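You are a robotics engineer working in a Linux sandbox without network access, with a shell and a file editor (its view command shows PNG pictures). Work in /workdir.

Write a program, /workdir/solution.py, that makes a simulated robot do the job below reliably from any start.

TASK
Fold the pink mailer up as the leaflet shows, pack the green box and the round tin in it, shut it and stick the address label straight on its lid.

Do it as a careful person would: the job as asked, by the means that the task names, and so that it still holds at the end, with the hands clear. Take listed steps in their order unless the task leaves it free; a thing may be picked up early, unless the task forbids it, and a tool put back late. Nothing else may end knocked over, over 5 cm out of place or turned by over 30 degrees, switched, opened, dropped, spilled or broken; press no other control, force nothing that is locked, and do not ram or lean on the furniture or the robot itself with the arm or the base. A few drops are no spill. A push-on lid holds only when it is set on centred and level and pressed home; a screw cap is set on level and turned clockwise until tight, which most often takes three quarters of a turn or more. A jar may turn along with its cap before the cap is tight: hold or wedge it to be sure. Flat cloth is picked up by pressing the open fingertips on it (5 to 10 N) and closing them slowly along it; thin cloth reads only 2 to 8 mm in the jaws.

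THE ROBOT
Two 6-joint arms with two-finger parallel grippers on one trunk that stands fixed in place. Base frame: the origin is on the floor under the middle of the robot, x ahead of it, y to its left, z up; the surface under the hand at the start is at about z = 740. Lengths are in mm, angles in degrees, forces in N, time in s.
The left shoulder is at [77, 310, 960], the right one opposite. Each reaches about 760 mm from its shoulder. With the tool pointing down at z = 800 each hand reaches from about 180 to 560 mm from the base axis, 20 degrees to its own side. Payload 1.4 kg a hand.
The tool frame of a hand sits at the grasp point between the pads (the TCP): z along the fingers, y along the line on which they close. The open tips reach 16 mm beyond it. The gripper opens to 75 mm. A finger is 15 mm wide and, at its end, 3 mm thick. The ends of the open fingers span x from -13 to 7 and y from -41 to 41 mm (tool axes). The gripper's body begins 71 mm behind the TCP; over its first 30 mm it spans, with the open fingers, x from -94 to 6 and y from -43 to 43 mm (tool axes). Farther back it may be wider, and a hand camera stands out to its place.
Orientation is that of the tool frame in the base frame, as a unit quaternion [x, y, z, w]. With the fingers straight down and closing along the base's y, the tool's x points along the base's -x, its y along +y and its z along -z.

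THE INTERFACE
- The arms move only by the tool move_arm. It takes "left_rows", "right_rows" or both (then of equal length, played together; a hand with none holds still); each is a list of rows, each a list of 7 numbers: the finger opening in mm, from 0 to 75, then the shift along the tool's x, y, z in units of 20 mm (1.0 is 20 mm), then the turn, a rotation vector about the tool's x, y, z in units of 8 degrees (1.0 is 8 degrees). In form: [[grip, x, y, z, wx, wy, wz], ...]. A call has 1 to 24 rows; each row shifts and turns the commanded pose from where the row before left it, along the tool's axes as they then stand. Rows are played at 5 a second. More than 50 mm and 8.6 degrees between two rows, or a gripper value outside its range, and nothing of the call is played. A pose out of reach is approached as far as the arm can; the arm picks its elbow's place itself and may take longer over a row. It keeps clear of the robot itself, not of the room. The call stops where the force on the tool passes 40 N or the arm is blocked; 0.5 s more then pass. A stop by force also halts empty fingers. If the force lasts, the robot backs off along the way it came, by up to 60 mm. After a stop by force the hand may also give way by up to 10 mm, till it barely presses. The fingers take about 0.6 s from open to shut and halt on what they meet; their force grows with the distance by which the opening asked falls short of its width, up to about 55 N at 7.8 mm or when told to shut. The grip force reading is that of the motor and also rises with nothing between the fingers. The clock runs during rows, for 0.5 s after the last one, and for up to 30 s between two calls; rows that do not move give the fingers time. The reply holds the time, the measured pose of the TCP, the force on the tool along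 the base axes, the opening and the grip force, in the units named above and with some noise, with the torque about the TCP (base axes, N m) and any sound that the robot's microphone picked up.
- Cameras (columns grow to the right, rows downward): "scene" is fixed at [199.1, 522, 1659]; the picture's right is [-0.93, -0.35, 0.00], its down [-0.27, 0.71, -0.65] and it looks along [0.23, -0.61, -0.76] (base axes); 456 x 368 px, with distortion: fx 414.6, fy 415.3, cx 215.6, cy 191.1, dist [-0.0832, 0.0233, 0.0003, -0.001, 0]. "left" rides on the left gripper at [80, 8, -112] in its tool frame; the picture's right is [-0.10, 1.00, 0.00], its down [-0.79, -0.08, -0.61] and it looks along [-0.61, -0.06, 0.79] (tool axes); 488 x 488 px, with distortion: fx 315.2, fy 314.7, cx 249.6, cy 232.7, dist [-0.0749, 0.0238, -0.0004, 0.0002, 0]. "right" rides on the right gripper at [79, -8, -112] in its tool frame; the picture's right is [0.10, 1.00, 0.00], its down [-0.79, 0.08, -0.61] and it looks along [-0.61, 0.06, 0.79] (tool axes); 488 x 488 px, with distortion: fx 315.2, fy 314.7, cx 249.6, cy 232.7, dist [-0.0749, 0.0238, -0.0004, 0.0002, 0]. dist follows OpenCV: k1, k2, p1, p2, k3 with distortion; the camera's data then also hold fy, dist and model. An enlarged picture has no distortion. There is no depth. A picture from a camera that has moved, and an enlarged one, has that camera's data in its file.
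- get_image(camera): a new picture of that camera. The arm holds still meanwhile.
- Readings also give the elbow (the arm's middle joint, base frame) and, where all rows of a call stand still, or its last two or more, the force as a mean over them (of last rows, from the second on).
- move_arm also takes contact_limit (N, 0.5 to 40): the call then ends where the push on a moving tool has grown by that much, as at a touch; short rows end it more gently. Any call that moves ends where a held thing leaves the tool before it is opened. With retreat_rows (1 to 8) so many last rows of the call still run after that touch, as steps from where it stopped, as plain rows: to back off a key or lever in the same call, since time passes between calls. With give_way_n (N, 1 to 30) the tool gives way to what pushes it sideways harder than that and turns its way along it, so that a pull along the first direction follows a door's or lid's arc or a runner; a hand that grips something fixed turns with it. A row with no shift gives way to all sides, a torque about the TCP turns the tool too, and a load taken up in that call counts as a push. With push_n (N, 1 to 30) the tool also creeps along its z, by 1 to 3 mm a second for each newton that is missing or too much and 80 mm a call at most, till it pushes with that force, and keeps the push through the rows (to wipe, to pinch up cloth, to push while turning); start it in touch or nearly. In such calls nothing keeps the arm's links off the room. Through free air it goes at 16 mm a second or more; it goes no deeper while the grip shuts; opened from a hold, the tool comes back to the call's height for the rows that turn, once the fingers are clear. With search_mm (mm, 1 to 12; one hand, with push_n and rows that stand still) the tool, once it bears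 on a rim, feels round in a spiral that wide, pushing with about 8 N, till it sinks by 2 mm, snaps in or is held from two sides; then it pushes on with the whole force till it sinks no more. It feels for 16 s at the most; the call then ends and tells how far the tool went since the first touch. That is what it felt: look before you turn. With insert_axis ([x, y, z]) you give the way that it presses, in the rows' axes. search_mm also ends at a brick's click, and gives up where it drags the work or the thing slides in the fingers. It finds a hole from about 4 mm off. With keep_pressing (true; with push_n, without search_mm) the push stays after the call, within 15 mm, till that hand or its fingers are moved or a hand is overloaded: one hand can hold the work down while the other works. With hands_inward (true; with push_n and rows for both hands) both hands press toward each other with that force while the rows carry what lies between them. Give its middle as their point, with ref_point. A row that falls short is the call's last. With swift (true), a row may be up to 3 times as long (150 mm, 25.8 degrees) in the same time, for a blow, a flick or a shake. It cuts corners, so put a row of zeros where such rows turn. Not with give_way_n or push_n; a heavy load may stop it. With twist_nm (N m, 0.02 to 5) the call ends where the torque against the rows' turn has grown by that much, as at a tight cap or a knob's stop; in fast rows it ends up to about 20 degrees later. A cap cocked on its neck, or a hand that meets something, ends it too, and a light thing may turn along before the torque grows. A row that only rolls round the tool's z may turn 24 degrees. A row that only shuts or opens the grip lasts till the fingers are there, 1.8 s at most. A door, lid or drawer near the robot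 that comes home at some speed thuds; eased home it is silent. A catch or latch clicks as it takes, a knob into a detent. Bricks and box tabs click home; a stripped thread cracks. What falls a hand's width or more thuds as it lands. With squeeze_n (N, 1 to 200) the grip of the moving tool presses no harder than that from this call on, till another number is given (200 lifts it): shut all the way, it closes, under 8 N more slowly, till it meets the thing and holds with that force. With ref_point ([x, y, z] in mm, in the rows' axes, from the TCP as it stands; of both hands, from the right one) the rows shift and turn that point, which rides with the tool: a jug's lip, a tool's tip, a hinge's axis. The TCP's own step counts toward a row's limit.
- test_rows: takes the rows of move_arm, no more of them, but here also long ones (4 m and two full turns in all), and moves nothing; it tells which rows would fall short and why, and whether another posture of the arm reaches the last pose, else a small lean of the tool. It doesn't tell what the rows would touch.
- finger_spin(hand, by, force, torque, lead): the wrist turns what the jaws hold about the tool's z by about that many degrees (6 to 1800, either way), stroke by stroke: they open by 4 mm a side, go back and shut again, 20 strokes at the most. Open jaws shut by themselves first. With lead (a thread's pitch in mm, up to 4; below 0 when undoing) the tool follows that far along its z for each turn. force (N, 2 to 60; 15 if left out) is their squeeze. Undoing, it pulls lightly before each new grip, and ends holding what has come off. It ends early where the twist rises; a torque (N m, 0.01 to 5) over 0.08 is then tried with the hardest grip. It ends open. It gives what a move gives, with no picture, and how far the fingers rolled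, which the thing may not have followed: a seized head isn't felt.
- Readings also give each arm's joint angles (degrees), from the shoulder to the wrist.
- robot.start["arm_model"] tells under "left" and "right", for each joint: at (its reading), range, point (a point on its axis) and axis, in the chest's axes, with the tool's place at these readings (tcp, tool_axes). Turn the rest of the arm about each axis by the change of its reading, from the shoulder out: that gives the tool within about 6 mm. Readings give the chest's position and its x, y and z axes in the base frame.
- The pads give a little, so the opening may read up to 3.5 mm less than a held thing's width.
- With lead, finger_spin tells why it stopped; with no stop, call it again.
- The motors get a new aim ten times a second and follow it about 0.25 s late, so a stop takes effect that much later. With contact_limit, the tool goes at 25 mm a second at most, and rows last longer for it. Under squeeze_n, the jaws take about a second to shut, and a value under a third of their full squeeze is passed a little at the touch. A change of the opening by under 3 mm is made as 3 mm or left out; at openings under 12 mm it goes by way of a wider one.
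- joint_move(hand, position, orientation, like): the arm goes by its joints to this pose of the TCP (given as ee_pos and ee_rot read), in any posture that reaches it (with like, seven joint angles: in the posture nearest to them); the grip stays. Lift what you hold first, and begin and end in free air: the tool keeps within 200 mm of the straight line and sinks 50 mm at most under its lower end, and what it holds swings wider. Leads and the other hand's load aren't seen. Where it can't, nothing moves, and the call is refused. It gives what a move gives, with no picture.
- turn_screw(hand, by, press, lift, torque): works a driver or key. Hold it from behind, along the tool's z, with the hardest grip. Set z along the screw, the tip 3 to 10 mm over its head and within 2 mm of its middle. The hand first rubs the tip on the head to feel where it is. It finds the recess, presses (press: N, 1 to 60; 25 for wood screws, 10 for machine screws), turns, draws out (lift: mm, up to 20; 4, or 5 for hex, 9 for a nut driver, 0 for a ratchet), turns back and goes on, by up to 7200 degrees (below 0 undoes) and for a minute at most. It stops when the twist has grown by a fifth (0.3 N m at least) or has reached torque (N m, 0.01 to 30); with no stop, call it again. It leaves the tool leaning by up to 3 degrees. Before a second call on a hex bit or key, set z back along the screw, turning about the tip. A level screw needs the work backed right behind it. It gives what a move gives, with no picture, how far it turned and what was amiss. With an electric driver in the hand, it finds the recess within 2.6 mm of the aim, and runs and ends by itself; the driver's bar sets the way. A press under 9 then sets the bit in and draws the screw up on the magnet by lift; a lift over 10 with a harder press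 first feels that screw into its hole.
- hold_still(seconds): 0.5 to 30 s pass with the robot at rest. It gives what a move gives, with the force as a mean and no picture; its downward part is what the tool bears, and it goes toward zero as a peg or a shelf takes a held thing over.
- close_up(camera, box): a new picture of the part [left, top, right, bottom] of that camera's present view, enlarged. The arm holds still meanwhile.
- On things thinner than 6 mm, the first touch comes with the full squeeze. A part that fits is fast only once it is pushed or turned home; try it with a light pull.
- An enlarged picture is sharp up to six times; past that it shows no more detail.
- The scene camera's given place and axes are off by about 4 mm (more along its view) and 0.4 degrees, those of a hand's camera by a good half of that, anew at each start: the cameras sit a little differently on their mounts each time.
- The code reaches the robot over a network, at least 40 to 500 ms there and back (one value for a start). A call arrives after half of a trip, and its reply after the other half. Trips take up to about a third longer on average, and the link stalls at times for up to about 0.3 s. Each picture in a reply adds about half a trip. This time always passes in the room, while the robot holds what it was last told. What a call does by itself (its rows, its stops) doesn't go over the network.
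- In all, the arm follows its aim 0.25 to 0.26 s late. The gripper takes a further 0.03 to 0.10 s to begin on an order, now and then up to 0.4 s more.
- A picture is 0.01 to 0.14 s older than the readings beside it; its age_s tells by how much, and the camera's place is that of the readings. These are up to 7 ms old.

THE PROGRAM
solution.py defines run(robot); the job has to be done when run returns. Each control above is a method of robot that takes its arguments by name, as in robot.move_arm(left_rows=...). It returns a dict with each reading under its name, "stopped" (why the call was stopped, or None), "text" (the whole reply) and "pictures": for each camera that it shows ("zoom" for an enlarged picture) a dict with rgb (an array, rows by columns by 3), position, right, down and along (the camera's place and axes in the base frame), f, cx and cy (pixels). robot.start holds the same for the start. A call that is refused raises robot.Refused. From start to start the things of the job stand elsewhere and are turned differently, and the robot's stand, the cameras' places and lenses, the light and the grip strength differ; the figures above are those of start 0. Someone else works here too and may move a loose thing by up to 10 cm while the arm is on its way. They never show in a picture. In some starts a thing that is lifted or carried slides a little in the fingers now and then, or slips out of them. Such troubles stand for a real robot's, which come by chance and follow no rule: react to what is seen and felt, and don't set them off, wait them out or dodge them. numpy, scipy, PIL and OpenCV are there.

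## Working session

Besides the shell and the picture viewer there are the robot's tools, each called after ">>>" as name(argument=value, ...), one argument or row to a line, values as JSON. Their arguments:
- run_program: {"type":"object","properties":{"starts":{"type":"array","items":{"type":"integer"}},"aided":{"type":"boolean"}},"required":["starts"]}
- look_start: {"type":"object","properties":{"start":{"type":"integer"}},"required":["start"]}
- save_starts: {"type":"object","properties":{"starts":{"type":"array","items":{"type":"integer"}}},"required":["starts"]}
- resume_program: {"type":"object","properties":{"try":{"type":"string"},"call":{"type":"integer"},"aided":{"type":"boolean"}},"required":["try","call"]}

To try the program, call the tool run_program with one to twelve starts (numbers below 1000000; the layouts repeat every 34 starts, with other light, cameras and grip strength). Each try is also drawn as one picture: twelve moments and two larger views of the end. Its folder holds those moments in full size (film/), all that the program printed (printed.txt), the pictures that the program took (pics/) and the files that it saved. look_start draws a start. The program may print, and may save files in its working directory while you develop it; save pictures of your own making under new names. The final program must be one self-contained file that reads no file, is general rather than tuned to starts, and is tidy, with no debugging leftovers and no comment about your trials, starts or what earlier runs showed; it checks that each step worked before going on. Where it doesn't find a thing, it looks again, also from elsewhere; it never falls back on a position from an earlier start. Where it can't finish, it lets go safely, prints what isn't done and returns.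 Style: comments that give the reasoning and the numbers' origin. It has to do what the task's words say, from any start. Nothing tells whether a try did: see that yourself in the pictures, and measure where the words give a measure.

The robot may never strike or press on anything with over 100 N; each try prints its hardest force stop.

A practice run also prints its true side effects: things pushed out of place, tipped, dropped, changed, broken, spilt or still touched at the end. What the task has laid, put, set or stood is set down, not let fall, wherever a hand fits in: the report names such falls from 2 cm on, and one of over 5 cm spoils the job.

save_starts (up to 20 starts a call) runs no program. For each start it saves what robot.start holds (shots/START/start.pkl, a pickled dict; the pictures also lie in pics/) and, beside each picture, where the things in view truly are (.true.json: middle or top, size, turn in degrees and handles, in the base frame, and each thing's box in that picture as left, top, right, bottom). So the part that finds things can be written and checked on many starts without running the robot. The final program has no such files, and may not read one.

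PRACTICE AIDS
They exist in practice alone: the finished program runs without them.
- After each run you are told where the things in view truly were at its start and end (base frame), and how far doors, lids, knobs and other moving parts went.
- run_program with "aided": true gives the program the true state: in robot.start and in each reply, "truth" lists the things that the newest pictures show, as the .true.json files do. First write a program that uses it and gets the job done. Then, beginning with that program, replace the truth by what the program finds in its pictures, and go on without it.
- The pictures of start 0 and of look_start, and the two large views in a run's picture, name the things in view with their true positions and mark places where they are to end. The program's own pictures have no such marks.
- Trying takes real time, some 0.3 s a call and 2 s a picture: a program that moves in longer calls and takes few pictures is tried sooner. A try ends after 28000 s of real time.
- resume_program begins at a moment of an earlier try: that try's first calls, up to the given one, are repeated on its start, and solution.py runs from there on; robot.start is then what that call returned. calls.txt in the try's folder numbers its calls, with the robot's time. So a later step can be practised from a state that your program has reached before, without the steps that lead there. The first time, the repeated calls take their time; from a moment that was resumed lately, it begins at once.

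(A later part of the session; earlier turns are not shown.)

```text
truly, at the end (base frame, mm): address label middle [388.0, -28.0, 800.0], turned -93.0 degrees; pink mailer left wall top middle [393.0, 59.0, 800.0], turned to 87.8 degrees (shut 90.0, open 0.0); pink mailer right wall top middle [383.0, -111.0, 800.0], turned to 81.3 degrees (shut 90.0, open 0.0); pink mailer left lid wing middle [393.0, 50.0, 776.0], turned to 91.3 degrees (shut 90.0, open 0.0); pink mailer left outer wall middle [393.0, 62.0, 771.0], turned to 89.5 degrees (shut 90.0, open 0.0); pink mailer right outer wall middle [383.0, -115.0, 771.0], turned to 89.6 degrees (shut 90.0, open 0.0); pink mailer left inner wall middle [393.0, 55.0, 771.0], turned to 91.5 degrees (shut 90.0, open 0.0); pink mailer right inner wall middle [384.0, -108.0, 772.0], turned to 97.9 degrees (shut 90.0, open 0.0); pink mailer lid middle [389.0, -26.0, 797.0], turned to 91.4 degrees (shut 90.0, open 0.0); pink mailer front wall middle [334.0, -23.0, 770.0], turned to 89.3 degrees (shut 90.0, open 0.0); pink mailer tuck flap middle [337.0, -24.0, 769.0], turned to 88.1 degrees (shut 90.0, open 0.0); pink mailer back wall middle [441.0, -29.0, 771.0], turned to 91.1 degrees (shut 90.0, open 0.0); label feeder middle [612.0, -248.0, 777.0], turned -86.0 degrees; earth block middle [530.0, 408.0, 760.0], turned -90.0 degrees; yellow bead middle [454.0, -660.0, 749.0], turned 90.0 degrees; blue lead middle [415.0, 478.0, 743.0]
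truly, parts that move: pink mailer right outer wall turns from 90 (shut) to 0 (open) degrees: -0 at the start, -2.4 to 90.6 on the way, 89.6 at the end; pink mailer right wall top turns from 90 (shut) to 0 (open) degrees: 0 at the start, -0.2 to 98.3 on the way, 81.3 at the end; pink mailer right front ear turns from 90 (shut) to 0 (open) degrees: -0 at the start, -27.5 to 156.6 on the way, 89.5 at the end; pink mailer right inner wall turns from 90 (shut) to 0 (open) degrees: 0 at the start, -1.9 to 110.7 on the way, 97.9 at the end; pink mailer right back ear turns from 90 (shut) to 0 (open) degrees: 0 at the start, -7.9 to 162 on the way, 89.5 at the end; pink mailer front wall turns from 90 (shut) to 0 (open) degrees: -0 at the start, -0 to 146.2 on the way, 89.3 at the end; pink mailer back wall turns from 90 (shut) to 0 (open) degrees: -0 at the start, -0 to 91.3 on the way, 91.1 at the end; pink mailer left wall top turns from 90 (shut) to 0 (open) degrees: 0 at the start, -0.1 to 98.8 on the way, 87.8 at the end

start 372: the program ran to its end; ended at 924 s after 552 calls; force stops 0; side effects: none; picture: runs/109_start372/film.png
truly, at the start (base frame, mm): pink mailer middle [291.0, -116.0, 741.0], turned -73.0 degrees; green box middle [395.0, 136.0, 749.0], turned -163.0 degrees; pink mailer inside top [295.0, -114.0, 743.0], turned -73.0 degrees; round tin middle [499.0, 190.0, 748.0], turned -150.0 degrees; address label middle [418.0, -318.0, 815.0], turned -84.0 degrees; blue lead middle [315.0, 428.0, 743.0]; pink mailer right outer wall middle [326.0, -228.0, 741.0], turned to -0.0 degrees (shut 90.0, open 0.0); pink mailer right wall top middle [335.0, -259.0, 741.0], turned to 0.0 degrees (shut 90.0, open 0.0); green lead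 middle [235.0, 428.0, 743.0]; pink mailer right inner wall middle [345.0, -289.0, 741.0], turned to 0.0 degrees (shut 90.0, open 0.0); pink mailer right front ear middle [245.0, -243.0, 741.0], turned to -0.0 degrees (shut 90.0, open 0.0); pink mailer right back ear middle [401.0, -195.0, 741.0], turned to 0.0 degrees (shut 90.0, open 0.0); blue plug middle [295.0, 551.0, 747.0], turned -174.0 degrees; green plug middle [255.0, 561.0, 747.0], turned -9.0 degrees; label feeder middle [461.0, -313.0, 777.0], turned -84.0 degrees; stylus stand middle [430.0, 460.0, 797.0], turned -90.0 degrees
truly, at the end (base frame, mm): address label middle [391.0, -28.0, 799.0], turned -88.0 degrees; label feeder middle [460.0, -313.0, 777.0], turned -84.0 degrees; pink mailer left wall top middle [391.0, 54.0, 800.0], turned to 82.8 degrees (shut 90.0, open 0.0); pink mailer right wall top middle [398.0, -116.0, 800.0], turned to 80.6 degrees (shut 90.0, open 0.0); pink mailer left lid wing middle [392.0, 46.0, 776.0], turned to 90.1 degrees (shut 90.0, open 0.0); pink mailer left outer wall middle [391.0, 58.0, 771.0], turned to 89.6 degrees (shut 90.0, open 0.0); pink mailer left inner wall middle [391.0, 51.0, 772.0], turned to 96.4 degrees (shut 90.0, open 0.0); pink mailer right outer wall middle [398.0, -119.0, 771.0], turned to 89.6 degrees (shut 90.0, open 0.0); pink mailer right inner wall middle [398.0, -112.0, 772.0], turned to 98.6 degrees (shut 90.0, open 0.0); pink mailer lid middle [395.0, -31.0, 797.0], turned to 91.4 degrees (shut 90.0, open 0.0); pink mailer front wall middle [340.0, -33.0, 770.0], turned to 89.4 degrees (shut 90.0, open 0.0); pink mailer tuck flap middle [343.0, -33.0, 769.0], turned to 88.1 degrees (shut 90.0, open 0.0); pink mailer back wall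 middle [448.0, -29.0, 771.0], turned to 91.1 degrees (shut 90.0, open 0.0); earth block middle [430.0, 358.0, 760.0], turned -90.0 degrees; mailer leaflet middle [712.0, -162.0, 873.0], turned -94.0 degrees; blue lead middle [315.0, 428.0, 743.0]
truly, parts that move: pink mailer right outer wall turns from 90 (shut) to 0 (open) degrees: -0 at the start, -2.8 to 91.6 on the way, 89.6 at the end; pink mailer right wall top turns from 90 (shut) to 0 (open) degrees: 0 at the start, -0.4 to 94.7 on the way, 80.6 at the end; pink mailer right inner wall turns from 90 (shut) to 0 (open) degrees: 0 at the start, -3.9 to 110.6 on the way, 98.6 at the end; pink mailer right front ear turns from 90 (shut) to 0 (open) degrees: -0 at the start, -21.1 to 156 on the way, 89.5 at the end; pink mailer right back ear turns from 90 (shut) to 0 (open) degrees: 0 at the start, -6.7 to 159.3 on the way, 89.5 at the end; pink mailer front wall turns from 90 (shut) to 0 (open) degrees: 0 at the start, 0 to 143.9 on the way, 89.4 at the end; pink mailer back wall turns from 90 (shut) to 0 (open) degrees: -0 at the start, -0 to 91.3 on the way, 91.1 at the end; pink mailer left inner wall turns from 90 (shut) to 0 (open) degrees: 0 at the start, -2.2 to 101.7 on the way, 96.4 at the end
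raising the back wall: the blank's edge slips out of the jaws

start 359: the program ran to its end; ended at 360 s after 235 calls; force stops 0; side effects: none; picture: runs/109_start359/film.png
truly, at the start (base frame, mm): pink mailer middle [223.0, 42.0, 741.0], turned -68.0 degrees; green box middle [405.0, 283.0, 749.0], turned 177.0 degrees; pink mailer inside top [227.0, 43.0, 743.0], turned -68.0 degrees; round tin middle [439.0, 360.0, 748.0], turned 42.0 degrees; address label middle [433.0, -193.0, 815.0], turned -108.0 degrees; pink mailer right outer wall middle [267.0, -67.0, 741.0], turned to -0.0 degrees (shut 90.0, open 0.0); pink mailer right back ear middle [339.0, -29.0, 741.0], turned to 0.0 degrees (shut 90.0, open 0.0); pink mailer right wall top middle [279.0, -97.0, 741.0], turned to 0.0 degrees (shut 90.0, open 0.0); pink mailer left lid wing middle [341.0, 194.0, 741.0], turned to 0.0 degrees (shut 90.0, open 0.0); pink mailer back wall middle [301.0, 73.0, 741.0], turned to -0.0 degrees (shut 90.0, open 0.0); pink mailer right inner wall middle [290.0, -127.0, 741.0], turned to 0.0 degrees (shut 90.0, open 0.0); pink mailer right front ear middle [187.0, -89.0, 741.0], turned to -0.0 degrees (shut 90.0, open 0.0); pink mailer left back ear middle [259.0, 173.0, 741.0], turned to 0.0 degrees (shut 90.0, open 0.0); pink mailer front wall middle [147.0, 12.0, 741.0], turned to 0.0 degrees (shut 90.0, open 0.0); pink mailer right lid wing middle [413.0, 11.0, 741.0], turned to 0.0 degrees (shut 90.0, open 0.0); pink mailer lid middle [376.0, 103.0, 741.0], turned to -0.0 degrees (shut 90.0, open 0.0)
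truly, at the end (base frame, mm): pink mailer middle [400.0, 86.0, 741.0], turned -60.0 degrees; green box middle [418.0, 289.0, 749.0], turned 176.0 degrees; pink mailer inside top [403.0, 88.0, 743.0], turned -60.0 degrees; round tin middle [439.0, 360.0, 748.0], turned 42.0 degrees; address label middle [433.0, -193.0, 815.0], turned -108.0 degrees; pink mailer left back ear middle [403.0, 213.0, 767.0], turned to -1.3 degrees (shut 90.0, open 0.0); pink mailer left lid wing middle [434.0, 219.0, 844.0], turned to 5.9 degrees (shut 90.0, open 0.0); pink mailer left outer wall middle [342.0, 188.0, 742.0], turned to 0.1 degrees (shut 90.0, open 0.0); pink mailer left wall top middle [325.0, 216.0, 742.0], turned to 0.0 degrees (shut 90.0, open 0.0); pink mailer left inner wall middle [310.0, 243.0, 742.0], turned to -0.0 degrees (shut 90.0, open 0.0); pink mailer left front ear middle [290.0, 148.0, 767.0], turned to -4.5 degrees (shut 90.0, open 0.0); pink mailer back wall middle [457.0, 118.0, 768.0], turned to 67.1 degrees (shut 90.0, open 0.0); pink mailer lid middle [485.0, 134.0, 843.0], turned to -0.8 degrees (shut 90.0, open 0.0); pink mailer front wall middle [345.0, 54.0, 769.0], turned to 70.8 degrees (shut 90.0, open 0.0); pink mailer right lid wing middle [534.0, 49.0, 844.0], turned to 0.1 degrees (shut 90.0, open 0.0); pink mailer right front ear middle [398.0, -41.0, 767.0], turned to -4.5 degrees (shut 90.0, open 0.0)
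truly, parts that move: pink mailer right outer wall turns from 90 (shut) to 0 (open) degrees: -0 at the start, -5.7 to 7.5 on the way, 0.2 at the end; pink mailer right back ear turns from 90 (shut) to 0 (open) degrees: 0 at the start, -6.5 to 14.6 on the way, -1.1 at the end; pink mailer right wall top turns from 90 (shut) to 0 (open) degrees: 0 at the start, -0.4 to 2.8 on the way, -0.3 at the end; pink mailer left lid wing turns from 90 (shut) to 0 (open) degrees: 0 at the start, -0.4 to 15.7 on the way, 5.9 at the end; pink mailer back wall turns from 90 (shut) to 0 (open) degrees: -0 at the start, -0 to 79.4 on the way, 67.1 at the end; pink mailer right inner wall turns from 90 (shut) to 0 (open) degrees: 0 at the start, 0 to 3.3 on the way, 0.4 at the end; pink mailer right front ear turns from 90 (shut) to 0 (open) degrees: -0 at the start, -16.1 to 6.9 on the way, -4.5 at the end; pink mailer left back ear turns from 90 (shut) to 0 (open) degrees: 0 at the start, -6.5 to 0.1 on the way, -1.3 at the end
FAILED raising the front wall

start 370: the program ran to its end; ended at 783 s after 486 calls; force stops 0; side effects: none; picture: runs/109_start370/film.png
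truly, at the start (base frame, mm): pink mailer middle [350.0, -115.0, 741.0], turned -75.0 degrees; green box middle [278.0, 175.0, 749.0], turned -81.0 degrees; pink mailer inside top [354.0, -114.0, 743.0], turned -75.0 degrees; round tin middle [413.0, 131.0, 748.0], turned -110.0 degrees; address label middle [469.0, -290.0, 815.0], turned -118.0 degrees; pink mailer left inner wall middle [305.0, 61.0, 741.0], turned to 0.0 degrees (shut 90.0, open 0.0); pink mailer left wall top middle [313.0, 30.0, 741.0], turned to 0.0 degrees (shut 90.0, open 0.0); pink mailer left outer wall middle [321.0, -1.0, 741.0], turned to -0.0 degrees (shut 90.0, open 0.0); pink mailer front wall middle [270.0, -136.0, 741.0], turned to 0.0 degrees (shut 90.0, open 0.0); pink mailer left back ear middle [402.0, 11.0, 741.0], turned to 0.0 degrees (shut 90.0, open 0.0); pink mailer right front ear middle [299.0, -240.0, 741.0], turned to -0.0 degrees (shut 90.0, open 0.0); pink mailer left front ear middle [244.0, -30.0, 741.0], turned to -0.0 degrees (shut 90.0, open 0.0); pink mailer right outer wall middle [380.0, -228.0, 741.0], turned to -0.0 degrees (shut 90.0, open 0.0); pink mailer back wall middle [431.0, -94.0, 741.0], turned to -0.0 degrees (shut 90.0, open 0.0); pink mailer right wall top middle [388.0, -260.0, 741.0], turned to 0.0 degrees (shut 90.0, open 0.0); pink mailer left lid wing middle [485.0, 22.0, 741.0], turned to 0.0 degrees (shut 90.0, open 0.0)
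truly, at the end (base frame, mm): address label middle [380.0, -39.0, 799.0], turned -101.0 degrees; pink mailer left wall top middle [399.0, 46.0, 800.0], turned to 81.2 degrees (shut 90.0, open 0.0); pink mailer right wall top middle [369.0, -122.0, 800.0], turned to 81.0 degrees (shut 90.0, open 0.0); pink mailer left lid wing middle [398.0, 37.0, 776.0], turned to 91.1 degrees (shut 90.0, open 0.0); pink mailer left outer wall middle [399.0, 49.0, 771.0], turned to 89.6 degrees (shut 90.0, open 0.0); pink mailer left inner wall middle [398.0, 42.0, 772.0], turned to 98.0 degrees (shut 90.0, open 0.0); pink mailer right outer wall middle [369.0, -125.0, 771.0], turned to 89.6 degrees (shut 90.0, open 0.0); pink mailer right inner wall middle [370.0, -118.0, 772.0], turned to 98.2 degrees (shut 90.0, open 0.0); pink mailer lid middle [385.0, -38.0, 797.0], turned to 91.5 degrees (shut 90.0, open 0.0); label feeder middle [508.0, -310.0, 777.0], turned -119.0 degrees; pink mailer front wall middle [331.0, -29.0, 770.0], turned to 89.4 degrees (shut 90.0, open 0.0); pink mailer tuck flap middle [333.0, -29.0, 769.0], turned to 88.1 degrees (shut 90.0, open 0.0); pink mailer back wall middle [437.0, -47.0, 771.0], turned to 91.1 degrees (shut 90.0, open 0.0); earth block middle [430.0, 358.0, 760.0], turned -90.0 degrees; mailer leaflet middle [736.0, 21.0, 873.0], turned -92.0 degrees; blue lead middle [315.0, 428.0, 743.0]
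truly, parts that move: pink mailer left inner wall turns from 90 (shut) to 0 (open) degrees: 0 at the start, -1.8 to 109.8 on the way, 98 at the end; pink mailer left wall top turns from 90 (shut) to 0 (open) degrees: 0 at the start, 0 to 98.9 on the way, 81.2 at the end; pink mailer left outer wall turns from 90 (shut) to 0 (open) degrees: -0 at the start, -0 to 90.5 on the way, 89.6 at the end; pink mailer front wall turns from 90 (shut) to 0 (open) degrees: 0 at the start, 0 to 145.1 on the way, 89.4 at the end; pink mailer left back ear turns from 90 (shut) to 0 (open) degrees: 0 at the start, -11.3 to 153.6 on the way, 89.5 at the end; pink mailer right front ear turns from 90 (shut) to 0 (open) degrees: -0 at the start, -24.2 to 151.2 on the way, 89.5 at the end; pink mailer left front ear turns from 90 (shut) to 0 (open) degrees: -0 at the start, -24.2 to 158.4 on the way, 89.5 at the end; pink mailer right outer wall turns from 90 (shut) to 0 (open) degrees: -0 at the start, -7.9 to 90.7 on the way, 89.6 at the end

start 349: the program ran to its end; ended at 860 s after 593 calls; force stops 1, the hardest at 40 N; side effects: none; picture: runs/109_start349/film.png
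truly, at the start (base frame, mm): pink mailer middle [269.0, 58.0, 741.0], turned -79.0 degrees; green box middle [513.0, 304.0, 749.0], turned -47.0 degrees; pink mailer inside top [273.0, 58.0, 743.0], turned -79.0 degrees; round tin middle [415.0, 272.0, 748.0], turned 115.0 degrees; address label middle [431.0, -188.0, 815.0], turned -107.0 degrees; pink mailer right outer wall middle [292.0, -58.0, 741.0], turned to -0.0 degrees (shut 90.0, open 0.0); pink mailer right wall top middle [298.0, -89.0, 741.0], turned to 0.0 degrees (shut 90.0, open 0.0); pink mailer right front ear middle [210.0, -65.0, 741.0], turned to -0.0 degrees (shut 90.0, open 0.0); pink mailer left inner wall middle [234.0, 236.0, 741.0], turned to 0.0 degrees (shut 90.0, open 0.0); pink mailer left wall top middle [240.0, 205.0, 741.0], turned to 0.0 degrees (shut 90.0, open 0.0); pink mailer right inner wall middle [304.0, -120.0, 741.0], turned to 0.0 degrees (shut 90.0, open 0.0); pink mailer left back ear middle [328.0, 180.0, 741.0], turned to 0.0 degrees (shut 90.0, open 0.0); pink mailer left outer wall middle [246.0, 173.0, 741.0], turned to -0.0 degrees (shut 90.0, open 0.0); pink mailer right back ear middle [370.0, -33.0, 741.0], turned to 0.0 degrees (shut 90.0, open 0.0); pink mailer front wall middle [188.0, 42.0, 741.0], turned to 0.0 degrees (shut 90.0, open 0.0); pink mailer left lid wing middle [412.0, 186.0, 741.0], turned to 0.0 degrees (shut 90.0, open 0.0)
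truly, at the end (base frame, mm): address label middle [431.0, -188.0, 815.0], turned -107.0 degrees; yellow bead middle [304.0, -610.0, 749.0], turned 90.0 degrees; pink mailer left wall top middle [375.0, 105.0, 800.0], turned to 82.9 degrees (shut 90.0, open 0.0); teal bead middle [350.0, -610.0, 751.0], turned 90.0 degrees; pink mailer left front ear middle [345.0, 109.0, 769.0], turned to 89.5 degrees (shut 90.0, open 0.0); pink mailer lid middle [363.0, 20.0, 797.0], turned to 91.2 degrees (shut 90.0, open 0.0); pink mailer left lid wing middle [375.0, 97.0, 776.0], turned to 89.0 degrees (shut 90.0, open 0.0); purple bead middle [396.0, -610.0, 751.0], turned 90.0 degrees; pink mailer left inner wall middle [375.0, 101.0, 772.0], turned to 96.3 degrees (shut 90.0, open 0.0); pink mailer front wall middle [309.0, 28.0, 770.0], turned to 89.1 degrees (shut 90.0, open 0.0); pink mailer left outer wall middle [376.0, 108.0, 771.0], turned to 89.6 degrees (shut 90.0, open 0.0); pink mailer tuck flap middle [312.0, 28.0, 769.0], turned to 88.3 degrees (shut 90.0, open 0.0); bead tray middle [350.0, -675.0, 745.0], turned -90.0 degrees; pink mailer right wall top middle [350.0, -64.0, 800.0], turned to 80.2 degrees (shut 90.0, open 0.0); pink mailer back wall middle [415.0, 12.0, 771.0], turned to 91.3 degrees (shut 90.0, open 0.0); pink mailer right inner wall middle [351.0, -60.0, 772.0], turned to 99.0 degrees (shut 90.0, open 0.0)
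truly, parts that move: pink mailer right outer wall turns from 90 (shut) to 0 (open) degrees: -0 at the start, -0.4 to 90.9 on the way, 89.6 at the end; pink mailer right wall top turns from 90 (shut) to 0 (open) degrees: 0 at the start, 0 to 87.4 on the way, 80.2 at the end; pink mailer right front ear turns from 90 (shut) to 0 (open) degrees: -0 at the start, -28 to 153.8 on the way, 89.5 at the end; pink mailer left inner wall turns from 90 (shut) to 0 (open) degrees: 0 at the start, -2.9 to 106.9 on the way, 96.3 at the end; pink mailer left wall top turns from 90 (shut) to 0 (open) degrees: 0 at the start, -0.4 to 99.1 on the way, 82.9 at the end; pink mailer right inner wall turns from 90 (shut) to 0 (open) degrees: 0 at the start, -2.3 to 108.7 on the way, 99 at the end; pink mailer left back ear turns from 90 (shut) to 0 (open) degrees: 0 at the start, -6.7 to 147.2 on the way, 89.5 at the end; pink mailer left outer wall turns from 90 (shut) to 0 (open) degrees: -0 at the start, -4.5 to 90.5 on the way, 89.6 at the end
packing the tin: stopped in row 5 (left hand): the force on the tool passed its limit at 40 N (the readings are from after the stop); the commanded pose is now the measured one
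laying the label on: the label is nowhere to be seen
laying the label on: the label is nowhere to be seen
laying the label on: the label is nowhere to be seen
FAILED laying the label on

start 346: the program ran to its end; ended at 701 s after 448 calls; force stops 0; side effects: none; picture: runs/109_start346/film.png
truly, at the start (base frame, mm): pink mailer middle [361.0, 15.0, 741.0], turned -102.0 degrees; green box middle [520.0, 198.0, 749.0], turned -87.0 degrees; pink mailer inside top [365.0, 15.0, 743.0], turned -102.0 degrees; round tin middle [606.0, 348.0, 748.0], turned -98.0 degrees; address label middle [531.0, -266.0, 815.0], turned -78.0 degrees; pink mailer right outer wall middle [336.0, -100.0, 741.0], turned to -0.0 degrees (shut 90.0, open 0.0); pink mailer right wall top middle [330.0, -131.0, 741.0], turned to 0.0 degrees (shut 90.0, open 0.0); pink mailer right inner wall middle [323.0, -162.0, 741.0], turned to 0.0 degrees (shut 90.0, open 0.0); pink mailer right front ear middle [258.0, -74.0, 741.0], turned to -0.0 degrees (shut 90.0, open 0.0); pink mailer right back ear middle [418.0, -108.0, 741.0], turned to 0.0 degrees (shut 90.0, open 0.0); green lead middle [285.0, 478.0, 743.0]; pink mailer front wall middle [280.0, 32.0, 741.0], turned to 0.0 degrees (shut 90.0, open 0.0); pink mailer back wall middle [442.0, -2.0, 741.0], turned to -0.0 degrees (shut 90.0, open 0.0); green plug middle [265.0, 611.0, 747.0], turned -12.0 degrees; green plug middle [305.0, 611.0, 747.0], turned -9.0 degrees; blue lead middle [365.0, 478.0, 743.0]
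truly, at the end (base frame, mm): address label middle [387.0, -4.0, 800.0], turned -97.0 degrees; pink mailer left wall top middle [395.0, 78.0, 800.0], turned to 81.4 degrees (shut 90.0, open 0.0); pink mailer right wall top middle [376.0, -91.0, 800.0], turned to 81.9 degrees (shut 90.0, open 0.0); pink mailer left lid wing middle [395.0, 70.0, 776.0], turned to 90.2 degrees (shut 90.0, open 0.0); pink mailer left outer wall middle [396.0, 81.0, 771.0], turned to 89.6 degrees (shut 90.0, open 0.0); pink mailer left inner wall middle [395.0, 74.0, 772.0], turned to 97.8 degrees (shut 90.0, open 0.0); pink mailer right outer wall middle [376.0, -95.0, 771.0], turned to 89.6 degrees (shut 90.0, open 0.0); pink mailer right inner wall middle [377.0, -88.0, 772.0], turned to 97.3 degrees (shut 90.0, open 0.0); pink mailer lid middle [386.0, -7.0, 797.0], turned to 91.5 degrees (shut 90.0, open 0.0); pink mailer front wall middle [332.0, -1.0, 770.0], turned to 89.4 degrees (shut 90.0, open 0.0); pink mailer tuck flap middle [335.0, -1.0, 769.0], turned to 88.1 degrees (shut 90.0, open 0.0); pink mailer back wall middle [439.0, -13.0, 771.0], turned to 91.1 degrees (shut 90.0, open 0.0); label feeder middle [573.0, -257.0, 777.0], turned -78.0 degrees; earth block middle [480.0, 408.0, 760.0], turned -90.0 degrees; mailer leaflet middle [769.0, 54.0, 873.0], turned -93.0 degrees; blue lead middle [365.0, 478.0, 743.0]
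truly, parts that move: pink mailer right outer wall turns from 90 (shut) to 0 (open) degrees: -0 at the start, -2 to 90.9 on the way, 89.6 at the end; pink mailer right wall top turns from 90 (shut) to 0 (open) degrees: 0 at the start, -0.5 to 98 on the way, 81.9 at the end; pink mailer right inner wall turns from 90 (shut) to 0 (open) degrees: 0 at the start, -4.4 to 110.3 on the way, 97.3 at the end; pink mailer right front ear turns from 90 (shut) to 0 (open) degrees: -0 at the start, -26.4 to 154.8 on the way, 89.5 at the end; pink mailer right back ear turns from 90 (shut) to 0 (open) degrees: 0 at the start, -9.7 to 160.9 on the way, 89.5 at the end; pink mailer front wall turns from 90 (shut) to 0 (open) degrees: 0 at the start, 0 to 145.8 on the way, 89.4 at the end; pink mailer back wall turns from 90 (shut) to 0 (open) degrees: -0 at the start, -0 to 91.3 on the way, 91.1 at the end; pink mailer left front ear turns from 90 (shut) to 0 (open) degrees: -0 at the start, -26.4 to 153.8 on the way, 89.5 at the end

start 340: the program ran to its end; ended at 954 s after 553 calls; force stops 0; side effects: none; picture: runs/109_start340/film.png
truly, at the start (base frame, mm): pink mailer middle [363.0, -50.0, 741.0], turned -71.0 degrees; green box middle [606.0, 183.0, 749.0], turned -89.0 degrees; pink mailer inside top [367.0, -48.0, 743.0], turned -71.0 degrees; round tin middle [441.0, 180.0, 748.0], turned 122.0 degrees; address label middle [565.0, -370.0, 815.0], turned -96.0 degrees; green plug middle [355.0, 511.0, 747.0], turned -9.0 degrees; green plug middle [315.0, 511.0, 747.0], turned -12.0 degrees; blue plug middle [395.0, 501.0, 747.0], turned -174.0 degrees; pink mailer right front ear middle [321.0, -179.0, 741.0], turned to -0.0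 degrees (shut 90.0, open 0.0); pink mailer right wall top middle [412.0, -191.0, 741.0], turned to 0.0 degrees (shut 90.0, open 0.0); pink mailer right outer wall middle [401.0, -161.0, 741.0], turned to -0.0 degrees (shut 90.0, open 0.0); pink mailer right inner wall middle [422.0, -221.0, 741.0], turned to 0.0 degrees (shut 90.0, open 0.0); blue plug middle [435.0, 501.0, 747.0], turned -150.0 degrees; green lead middle [335.0, 378.0, 743.0]; pink mailer front wall middle [285.0, -77.0, 741.0], turned to 0.0 degrees (shut 90.0, open 0.0); pink mailer right back ear middle [476.0, -125.0, 741.0], turned to 0.0 degrees (shut 90.0, open 0.0)
truly, at the end (base frame, mm): address label middle [400.0, -32.0, 799.0], turned -94.0 degrees; pink mailer left wall top middle [407.0, 52.0, 800.0], turned to 81.8 degrees (shut 90.0, open 0.0); pink mailer right wall top middle [395.0, -118.0, 800.0], turned to 80.1 degrees (shut 90.0, open 0.0); pink mailer left lid wing middle [407.0, 44.0, 776.0], turned to 90.1 degrees (shut 90.0, open 0.0); pink mailer left outer wall middle [407.0, 55.0, 771.0], turned to 89.6 degrees (shut 90.0, open 0.0); pink mailer left inner wall middle [407.0, 48.0, 772.0], turned to 97.4 degrees (shut 90.0, open 0.0); pink mailer right outer wall middle [394.0, -121.0, 771.0], turned to 89.6 degrees (shut 90.0, open 0.0); pink mailer right inner wall middle [395.0, -114.0, 772.0], turned to 99.1 degrees (shut 90.0, open 0.0); pink mailer lid middle [401.0, -33.0, 797.0], turned to 91.3 degrees (shut 90.0, open 0.0); pink mailer front wall middle [347.0, -29.0, 770.0], turned to 89.3 degrees (shut 90.0, open 0.0); pink mailer tuck flap middle [350.0, -29.0, 769.0], turned to 88.2 degrees (shut 90.0, open 0.0); pink mailer back wall middle [454.0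, -37.0, 771.0], turned to 91.2 degrees (shut 90.0, open 0.0); label feeder middle [607.0, -374.0, 777.0], turned -96.0 degrees; earth block middle [530.0, 308.0, 760.0], turned -90.0 degrees; blue lead middle [415.0, 378.0, 743.0]; green lead middle [335.0, 378.0, 743.0]
truly, parts that move: pink mailer right front ear turns from 90 (shut) to 0 (open) degrees: -0 at the start, -23 to 156.8 on the way, 89.5 at the end; pink mailer right wall top turns from 90 (shut) to 0 (open) degrees: 0 at the start, 0 to 95.1 on the way, 80.1 at the end; pink mailer right outer wall turns from 90 (shut) to 0 (open) degrees: -0 at the start, -0.3 to 90.8 on the way, 89.6 at the end; pink mailer right inner wall turns from 90 (shut) to 0 (open) degrees: 0 at the start, -2.5 to 111 on the way, 99.1 at the end; pink mailer front wall turns from 90 (shut) to 0 (open) degrees: 0 at the start, 0 to 144.6 on the way, 89.3 at the end; pink mailer right back ear turns from 90 (shut) to 0 (open) degrees: 0 at the start, -1 to 162.9 on the way, 89.5 at the end; pink mailer left inner wall turns from 90 (shut) to 0 (open) degrees: 0 at the start, -2.6 to 110.6 on the way, 97.4 at the end; pink mailer left wall top turns from 90 (shut) to 0 (open) degrees: 0 at the start, -0.3 to 98.8 on the way, 81.8 at the end
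```

```bash
cd /workdir; ls; wc -l src/*.py; cat mk.sh; cat src/z_dev.py; uptime
```

```text
__pycache__
dev
dry.sh
last.sh
mk.sh
old
pics
runs
shots
solution.py
src
start0
tmp
   215 src/a_core.py
    79 src/b_shape.py
   144 src/c_model.py
   214 src/d_see.py
   164 src/e_hands.py
    27 src/f_calibrate.py
   121 src/g_bench.py
   182 src/h_ways.py
   170 src/i_worker.py
   115 src/j_planner.py
   815 src/k_job.py
   205 src/z_dev.py
  2451 total
#!/bin/bash
# usage: mk.sh < experiment   : solution.py = src + dev aids + experiment
cd /workdir; cat > tmp/exp.py; cat src/[a-y]_*.py src/z_dev.py tmp/exp.py > solution.py; python3 -m py_compile solution.py


# ---------------------------------------------------------------- development aids
import pickle, os, sys, time, glob, traceback, json
np.set_printoptions(precision=1, suppress=True, linewidth=220)
_log = open('log.txt', 'w', buffering=1)
def log(*a): _log.write(' '.join(map(str, a)) + '\n')
NAMES = {'front':'front wall','back':'back wall','lid':'lid','tuck':'tuck flap'}
SHORT = {'front':'F','back':'B','lid':'lid','tuck':'tuck'}
for _s in SIDES:
    for _a,_b,_k in (('front ear','front ear','fe'),('back ear','back ear','be'),('outer','outer wall','o'),('top','wall top','t'),('inner','inner wall','i'),('wing','lid wing','w')):
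        NAMES[f'{_s} {_a}'] = f'{_s} {_b}'; SHORT[f'{_s} {_a}'] = _s[0].upper()+_k
class Dev: fresh = set(); moved = 0; job = None; truth = {}; n = 0; gauge = None; t = 0; shots = 0
def true_place():
    m = Dev.truth.get('pink mailer')
    return None if m is None else gauged(vec(*m['centre'][:2], m['yaw'] + 90))
def gauged(p):
    if Dev.gauge is None: return p
    a, b = Dev.gauge; d = rz(b[2] - a[2])[:2, :2] @ (p[:2] - a[:2]) + b[:2]
    return vec(*d, p[2] + b[2] - a[2])
def true_folds(): return {k: Dev.truth['pink mailer ' + n]['now'] for k, n in NAMES.items() if 'pink mailer ' + n in Dev.fresh}
def fold_line(f): return ' '.join(f'{SHORT[k]}={v:.0f}' for k, v in f.items() if k in SHORT and abs(v) > 0.6)
def truth_line():
    m = Dev.truth.get('pink mailer')
    return (f"{true_place()} tilt {m['tilt']} " if m else '') + fold_line(true_folds()) + ' ?' + ','.join(SHORT[k] for k in NAMES if k not in true_folds())
class Counting:
    def __init__(s, robot): s._r = robot; s.start = robot.start; s.Refused = robot.Refused
    def __getattr__(s, k):
        f = getattr(s._r, k)
        def g(**kw):
            try: r = f(**kw)
            except s.Refused as e: log('    ! refused', k, str(e)[:200]); raise
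            Dev.n += 1; Dev.t = r.get('t', Dev.t)
            if 't' in r: Dev.moved = Dev.n
            if 't' in r and k not in ('get_image', 'close_up'): Dev.fresh = set()
            if r.get('truth') is not None and r.get('pictures'): Dev.truth.update({t['name']: t for t in r['truth']}); Dev.fresh = Dev.fresh | {t['name'] for t in r['truth']}
            if k in ('move_arm', 'joint_move', 'hold_still'):
                for line in r['text'].split('\n'):
                    if not line.startswith(('t:', 'stops so far', 'left_', 'right_', 'left joints', 'right joints', 'chest')): log('    !', line[:230])
            return r
        return g
_play = Hands.play
def _logged_play(self, tracks, **options):
    out = _play(self, tracks, **options); m = Dev.job.mailer if Dev.job else None
    o, M = (m.origin, m.R) if m else (np.zeros(3), np.eye(3))
    where = [f.name for f in traceback.extract_stack()[:-1] if f.name not in ('play', 'move', '<module>', 'run', 'main', 'do', '<lambda>', 'go', 'reach', 'insist', 'face', 'dev_run')][-2:]
    for s, tr in tracks.items():
        p, Rr = self.pose(s); a = tr.way[-1]
        log(f"#{Dev.n} {self.reply['t']} {'/'.join(where)} {s[0].upper()}{len(tr.way)} at {M.T@(p-o)} d {M.T@(p-a.tip)} r {M.T@turn_of(Rr@a.R.T)} F {M.T@self.reply[s+'_contact_force']}{' w %.1f' % self.width(s) if a.grip < 74 else ''}{' g %.0f' % self.reply[s+'_grip_force'] if a.grip < 1 and self.width(s) > 1 else ''}", out[1] or '')
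        LAGS.append((s, tr.aims[-1], self.joints(s), tr.aims[-1] - tr.aims[max(-2, -len(tr.aims))], norm(a.push), self.trim[s], self.slack[s], where[-1], Dev.n))
    return out
LAGS = []
Hands.play = _logged_play
def scene_shot(j, tag='', half=190, centre=None):
    sc = Dev.scene; d = np.array([sc['right'], sc['down'], sc['along']]) @ ((j.mailer.at(20, 0, 50) if centre is None else centre) - sc['position'])
    x, y, w = sc['cx'] + sc['f']*d[0]/d[2], sc['cy'] + sc['f']*d[1]/d[2], sc['f']*half/d[2]
    r = j.hands.robot.close_up(camera='scene', box=[max(0,x-w), max(0,y-w*.8), min(455,x+w), min(367,y+w*.8)])
    cv2.imwrite(f'v{Dev.n:03d}{tag}.jpg', r['pictures']['zoom']['rgb'][..., ::-1]); log(f'#{Dev.n}   >> {tag}', truth_line())
def slim(view):
    d = dict(vars(view))
    for k in ('tint', 'pink', 'dark', 'border', 'votes', 'tree'): d.pop(k, None)
    return d
def begin(robot, cls):
    Dev.scene = {k: v for k, v in robot.start['pictures']['scene'].items() if k != 'rgb'}
    Dev.truth = {t['name']: t for t in robot.start.get('truth') or []}
    Dev.job = cls(Counting(robot)); return Dev.job

DRY = bool(os.environ.get('DRY'))
class Pk(pickle.Pickler):
    def persistent_id(s, o):
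        if isinstance(o, type) and o.__module__ == Job.__module__: return o.__name__
        if isinstance(o, Counting): return 'robot'
        if isinstance(o, View): return ('view', slim(o))
def unpk(path, robot):
    class U(pickle.Unpickler):
        def persistent_load(s, k):
            if not isinstance(k, tuple): return robot if k == 'robot' else globals()[k]
            d = k[1]; return View(dict(rgb=d['rgb'], position=d['eye'], right=d['R'][:, 0], down=d['R'][:, 1], along=d['R'][:, 2], f=d['focal'][0], fy=d['focal'][1], cx=d['middle'][0], cy=d['middle'][1], dist=d['dist']), d['robot'])
    return U(open(path, 'rb')).load()
def thing_truth(name):
    t = Dev.truth.get({'tin': 'round tin', 'label': 'address label'}.get(name, name))
    return None if t is None else vec(*gauged(vec(*t['centre'][:2], t['yaw'] + 90 * (name == 'label'))), t['centre'][2])
class DevJob(Job):
    cheat = True; extra = False
    def look(self, side, az=145):
        if DRY:
            self.face(side, self.mailer.at(20, 0, 30), az + SIGN[side] * self.mailer.yaw, 15, distance=400); M_[0] = self.mailer; return
        return super().look(side, az)
    def measure(self, views):
        prior = self.mailer; t0 = time.process_time()
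        got = Job.measure(self, views); side = views[0].side; dt = time.process_time() - t0
        rec = dict(n=Dev.n, step=Dev.step, views=[slim(v) for v in views], prior=(prior.place, prior.folds), holds=dict(self.holds), worked=set(self.worked), locked=set(self.locked))
        if Dev.aided:
            if len(true_folds()) < len(NAMES): self.hands.robot.get_image(camera='scene')
            tp, tf = true_place(), true_folds(); tp[2] = prior.yaw + wrap(tp[2] - prior.yaw, 180)
            rec['truth'] = tp, tf, Dev.truth['pink mailer']['tilt'], Dev.truth['pink mailer']['centre'][2]
            bad = {SHORT[k]: round(got.folds[k] - v) for k, v in tf.items() if abs(got.folds[k] - v) > 5}
            log(f'#{Dev.n} LOOK {side[0]} sup {got.support:.2f} err', np.round(got.place - tp), str(bad).replace("'", ''), 'moved', np.round(tp - prior.place), 'true', truth_line(), f'| {dt:.1f}s')
        else: log(f'#{Dev.n} LOOK {side[0]} sup {got.support:.2f} moved', np.round(got.place - prior.place), got.place, fold_line(got.folds), f'| {dt:.1f}s')
        rec['got'] = got.place, got.folds
        for v in rec['views']: v['rgb'] = cv2.imencode('.png', v['rgb'])[1]
        pickle.dump(rec, open(f'look{Dev.n:04d}.pkl', 'wb'))
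        return got
    def astray(self, side): return not DRY and super().astray(side)
    def seat_tabs(self, side): return super().seat_tabs(side) or DRY
    def gone(self, block): return not DRY and super().gone(block)
    def inside(self, name):
        if DRY: self.look('left', 100); return name not in self.bench.blocks
        out = super().inside(name); log('   INSIDE', name, out); return out
    def label_on_lid(self):
        if DRY: Dev.lab = getattr(Dev, 'lab', 0) + 1; return vec(0, 0, 0) if Dev.lab > 1 else None
        out = super().label_on_lid(); log('   LABEL', out); return out
    def peek(self, tag=''):
        if tag == 'held' and not DRY: pickle.dump(dict(view=slim(self.hands.view('right')), pose=self.hands.pose('right'), place=self.mailer.place), open('held.pkl', 'wb')); return
        if DRY or not Dev.aided: return
        if tag: return scene_shot(self, tag)
        im = self.hands.robot.get_image(camera='scene')['pictures']['scene']['rgb']; log(f'#{Dev.n}   >>', truth_line())
        sc = Dev.scene; d = np.array([sc['right'], sc['down'], sc['along']]) @ (self.mailer.at(20, 0, 70) - sc['position'])
        x, y = int(np.clip(sc['cx'] + sc['f']*d[0]/d[2], 95, 360)), int(np.clip(sc['cy'] + sc['f']*d[1]/d[2], 85, 282))
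        cv2.imwrite(f'v{Dev.n:03d}.jpg', cv2.resize(np.asarray(im)[y-85:y+85, x-95:x+95, ::-1], None, fx=2.5, fy=2.5, interpolation=cv2.INTER_CUBIC))
    def find(self, name):
        if DRY:
            b = self.bench.blocks[name]; self.face('right' if name == 'label' else 'left', b.centre, 170, 12, distance=330); return b
        b = super().find(name); log(f'#{Dev.n} FIND', name, b.centre, round(b.yaw, 1), round(b.misfit, 2), 'true', thing_truth(name)); return b
    def best_place(self, needs, skip=()):
        t0 = time.process_time(); p, c = super().best_place(needs, skip); log('   PLAN', self.mailer.place, '->', p, f'cost {c:.0f}', skip, f'{time.process_time()-t0:.1f}s'); return p, c
    def choose(self, options, first=None, **kw):
        side, place = super().choose(options, first, **kw); c = self.place_costs(place[None], options[side], ())[0]
        if c > 20: log('   CHOSE', Dev.k, side, place, f'cost {c:.0f}', ' '.join(f'{k}{s[0]}:{self.why(s, at.into(s, *level(place)))}' for k, (s, at) in enumerate(options[side]) if self.strain(s, at.into(s, *level(place))) > 8), 'rim %.0f' % min(self.bench.gap(self.outline(self.mailer.place + f * (place - self.mailer.place))) for f in (.3, .65, 1)))
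        return side, place
    def why(self, s, at):
        arm = self.hands.arm[s]; q = arm.solve(at.tip, at.R); aims = q + np.outer([0, .5, 1], arm.lead(q, at.push, at.twist)); sp = arm_at(arm.real(q), at.grip)
        g = {'J': arm.margin(aims).min() * 2, 'body': body_gap(arm.chain(aims)).min() + 5, 'field': self.bench.gap(sp, list(self.bench.blocks))} | {k[:4]: b.gap(sp) for k, b in self.bench.blocks.items()}
        return ','.join(f'{k}{v / 2 if k == "J" else v - 5 * (k == "body"):.0f}' for k, v in g.items() if v < 16)
    def best_slide(self, name, room):
        at, shift = super().best_slide(name, room); log('   SLIDE', name, at.tip, shift, at.R[:, 2] * 10); return at, shift
    def best_grip(self, name):
        out = super().best_grip(name); log('   GRIP', name, out[0].R[:, 2] * 10, out[1:]); return out
    def travel(self, side, goal):
        try: super().travel(side, goal)
        except Failed as e:
            q = self.hands.arm[side].solve(goal.tip, goal.R)
            log('   ! travel:', e, 'margin %.0f' % self.hands.arm[side].margin(q), 'gaps', self.gaps(side, q[None], [goal.grip])[0], 'from', self.gaps(side, self.hands.joints(side)[None], [self.hands.width(side)])[0]); raise
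    def look_round(self):
        if not DRY:
            super().look_round()
            t = Dev.truth.get('pink mailer')
            if t: Dev.gauge = vec(*t['centre'][:2], t['yaw'] + 90), self.mailer.place
            log('SURVEY', self.mailer.place, 'gauge', Dev.gauge, 'edge', self.bench.edge, {k: (b.centre, round(b.yaw)) for k, b in self.bench.blocks.items()}); return
        T = Dev.truth; self.mailer = M_[0]
        for a in self.hands.arm.values(): a.errors = a.errors * 0
        for s in SIDES: self.hands.anchor(s)
        x0 = max(self.mailer.points('rim')[:, 0].max() + 10, 550); C = Bench.CELLS
        self.bench = Bench(np.where((C[:, 0] > x0) & (C[:, 1] > -350) & (C[:, 1] < 40), 20 + 2.2 * (C[:, 0] - x0), 0), min(190, self.mailer.points('rim')[:, 0].min()))
        real = sorted(f for f in glob.glob('/workdir/runs/*/ck0.pkl') if int(f.split('start')[1].split('/')[0]) % 34 == int(sys.argv[1]) and f >= '/workdir/runs/097')
        if real:
            o = unpk(real[-1], None)[0]; self.bench = o.bench; M_[0] = self.mailer = o.mailer.folded({}); log('REAL', real[-1]); return
        for k in THINGS:
            t = thing_truth(k); self.bench.note(k, Block((*t[:2], TABLE + THINGS[k][1]), t[2], THINGS[k][0]))
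def dev_run(robot, upto=None, cheat=True, extra=False, tries=2):
    resume = robot.start['t'] > 1; Job.TRIES = tries
    if resume:
        key = lambda r: vec(r['t'], *r['left_joint angles'], *r['right_joint angles'])
        cks = [(norm(np.load(f) - key(robot.start)), -os.path.getmtime(f), f[:-4]) for f in glob.glob('/workdir/runs/*/ck*.npy')]
        d, _, path = min(cks); log('RESUME', path, round(d, 1))
        c = Counting(robot); j, d = unpk(path + '.pkl', c); Dev.job = j
        for k, v in d.items(): setattr(Dev, k, v)
        Dev.n = Dev.moved = d.get('moved', Dev.n - 1); j.mailer = j.mailer.folded({}); vars(j).setdefault("pressed", False)
        for a in ('worked', 'locked'): vars(j).setdefault(a, set())
        j.tried = 0; j.taken_at = None
        j.hands.short = 0
    else:
        j = begin(robot, DevJob); Dev.k = 0; Dev.step = 'survey'
    Dev.aided = robot.start.get('truth') is not None; j.cheat = cheat and Dev.aided; j.extra = extra
    try:
        if not resume: j.look_round()
        for k, step in enumerate(j.steps()):
            if k < Dev.k: continue
            Dev.k, Dev.step = k, step[0]
            if not DRY: Pk(open(f'ck{k}.pkl', 'wb')).dump((j, {a: getattr(Dev, a) for a in ('k', 'n', 'gauge', 'truth', 'scene', 't', 'step', 'moved')}))
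            if not DRY: r = j.hands.reply; np.save(f'ck{k}.npy', vec(r['t'], *r['left_joint angles'], *r['right_joint angles']))
            if k == upto: break
            log(f'#{Dev.n} {Dev.t} ===== ck{k} @{Dev.moved}', step[0]); j.insist(*step)
        log(f'#{Dev.n} {Dev.t} ===== END @{Dev.moved} cpu {time.process_time():.0f}')
    except Failed as e: log('===== FAILED', e); print('FAILED', e)
    except Exception: log(traceback.format_exc()); print(traceback.format_exc()[-300:])
    pickle.dump(LAGS, open('lags.pkl', 'wb'))
_print = print
def print(*a): log('   PRINT', *a); _print(*a)
M_ = [None]
def resumed(robot):
    key = lambda r: vec(r['t'], *r['left_joint angles'], *r['right_joint angles'])
    d, _, path = min((norm(np.load(f) - key(robot.start)), -os.path.getmtime(f), f[:-4]) for f in glob.glob('/workdir/runs/*/ck*.npy'))
    log('RESUME', path, round(d, 1)); j, d = unpk(path + '.pkl', Counting(robot)); Dev.job = j
    for k, v in d.items(): setattr(Dev, k, v)
    Dev.n = Dev.moved = d.get('moved', Dev.n - 1); Dev.aided = robot.start.get('truth') is not None; j.cheat = Dev.aided; j.hands.short = 0; j.tried = 0; j.taken_at = None
    return j
def tip_shot(j, side, finger=0, half=60, tag=''):
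    g = j.hands.width(side) / 2 * finger; x, y = 249.6 + 315 * (g + 8 * (1 if side == 'right' else -1)) / 150, 232.7 - 315 * 0.1
    if not hasattr(Dev, 'mount'): Dev.mount = {}
    if side not in Dev.mount: Dev.mount[side] = j.hands.view(side)
    v = Dev.mount[side]; v.eye, v.R = j.hands.arm[side].camera(j.hands.joints(side), v.mount); p, R = j.hands.pose(side)
    x, y = v.project(p + g * R[:, 1])
    r = j.hands.robot.close_up(camera=side, box=[max(0, x - half), max(0, y - half), min(487, x + half), min(487, y + half)])
    cv2.imwrite(f'v{Dev.n:03d}{tag}.jpg', r['pictures']['zoom']['rgb'][..., ::-1]); log(f'#{Dev.n}   >> {tag}', truth_line())
 04:26:04 up 18:38,  0 users,  load average: 0.29, 0.19, 0.17
```

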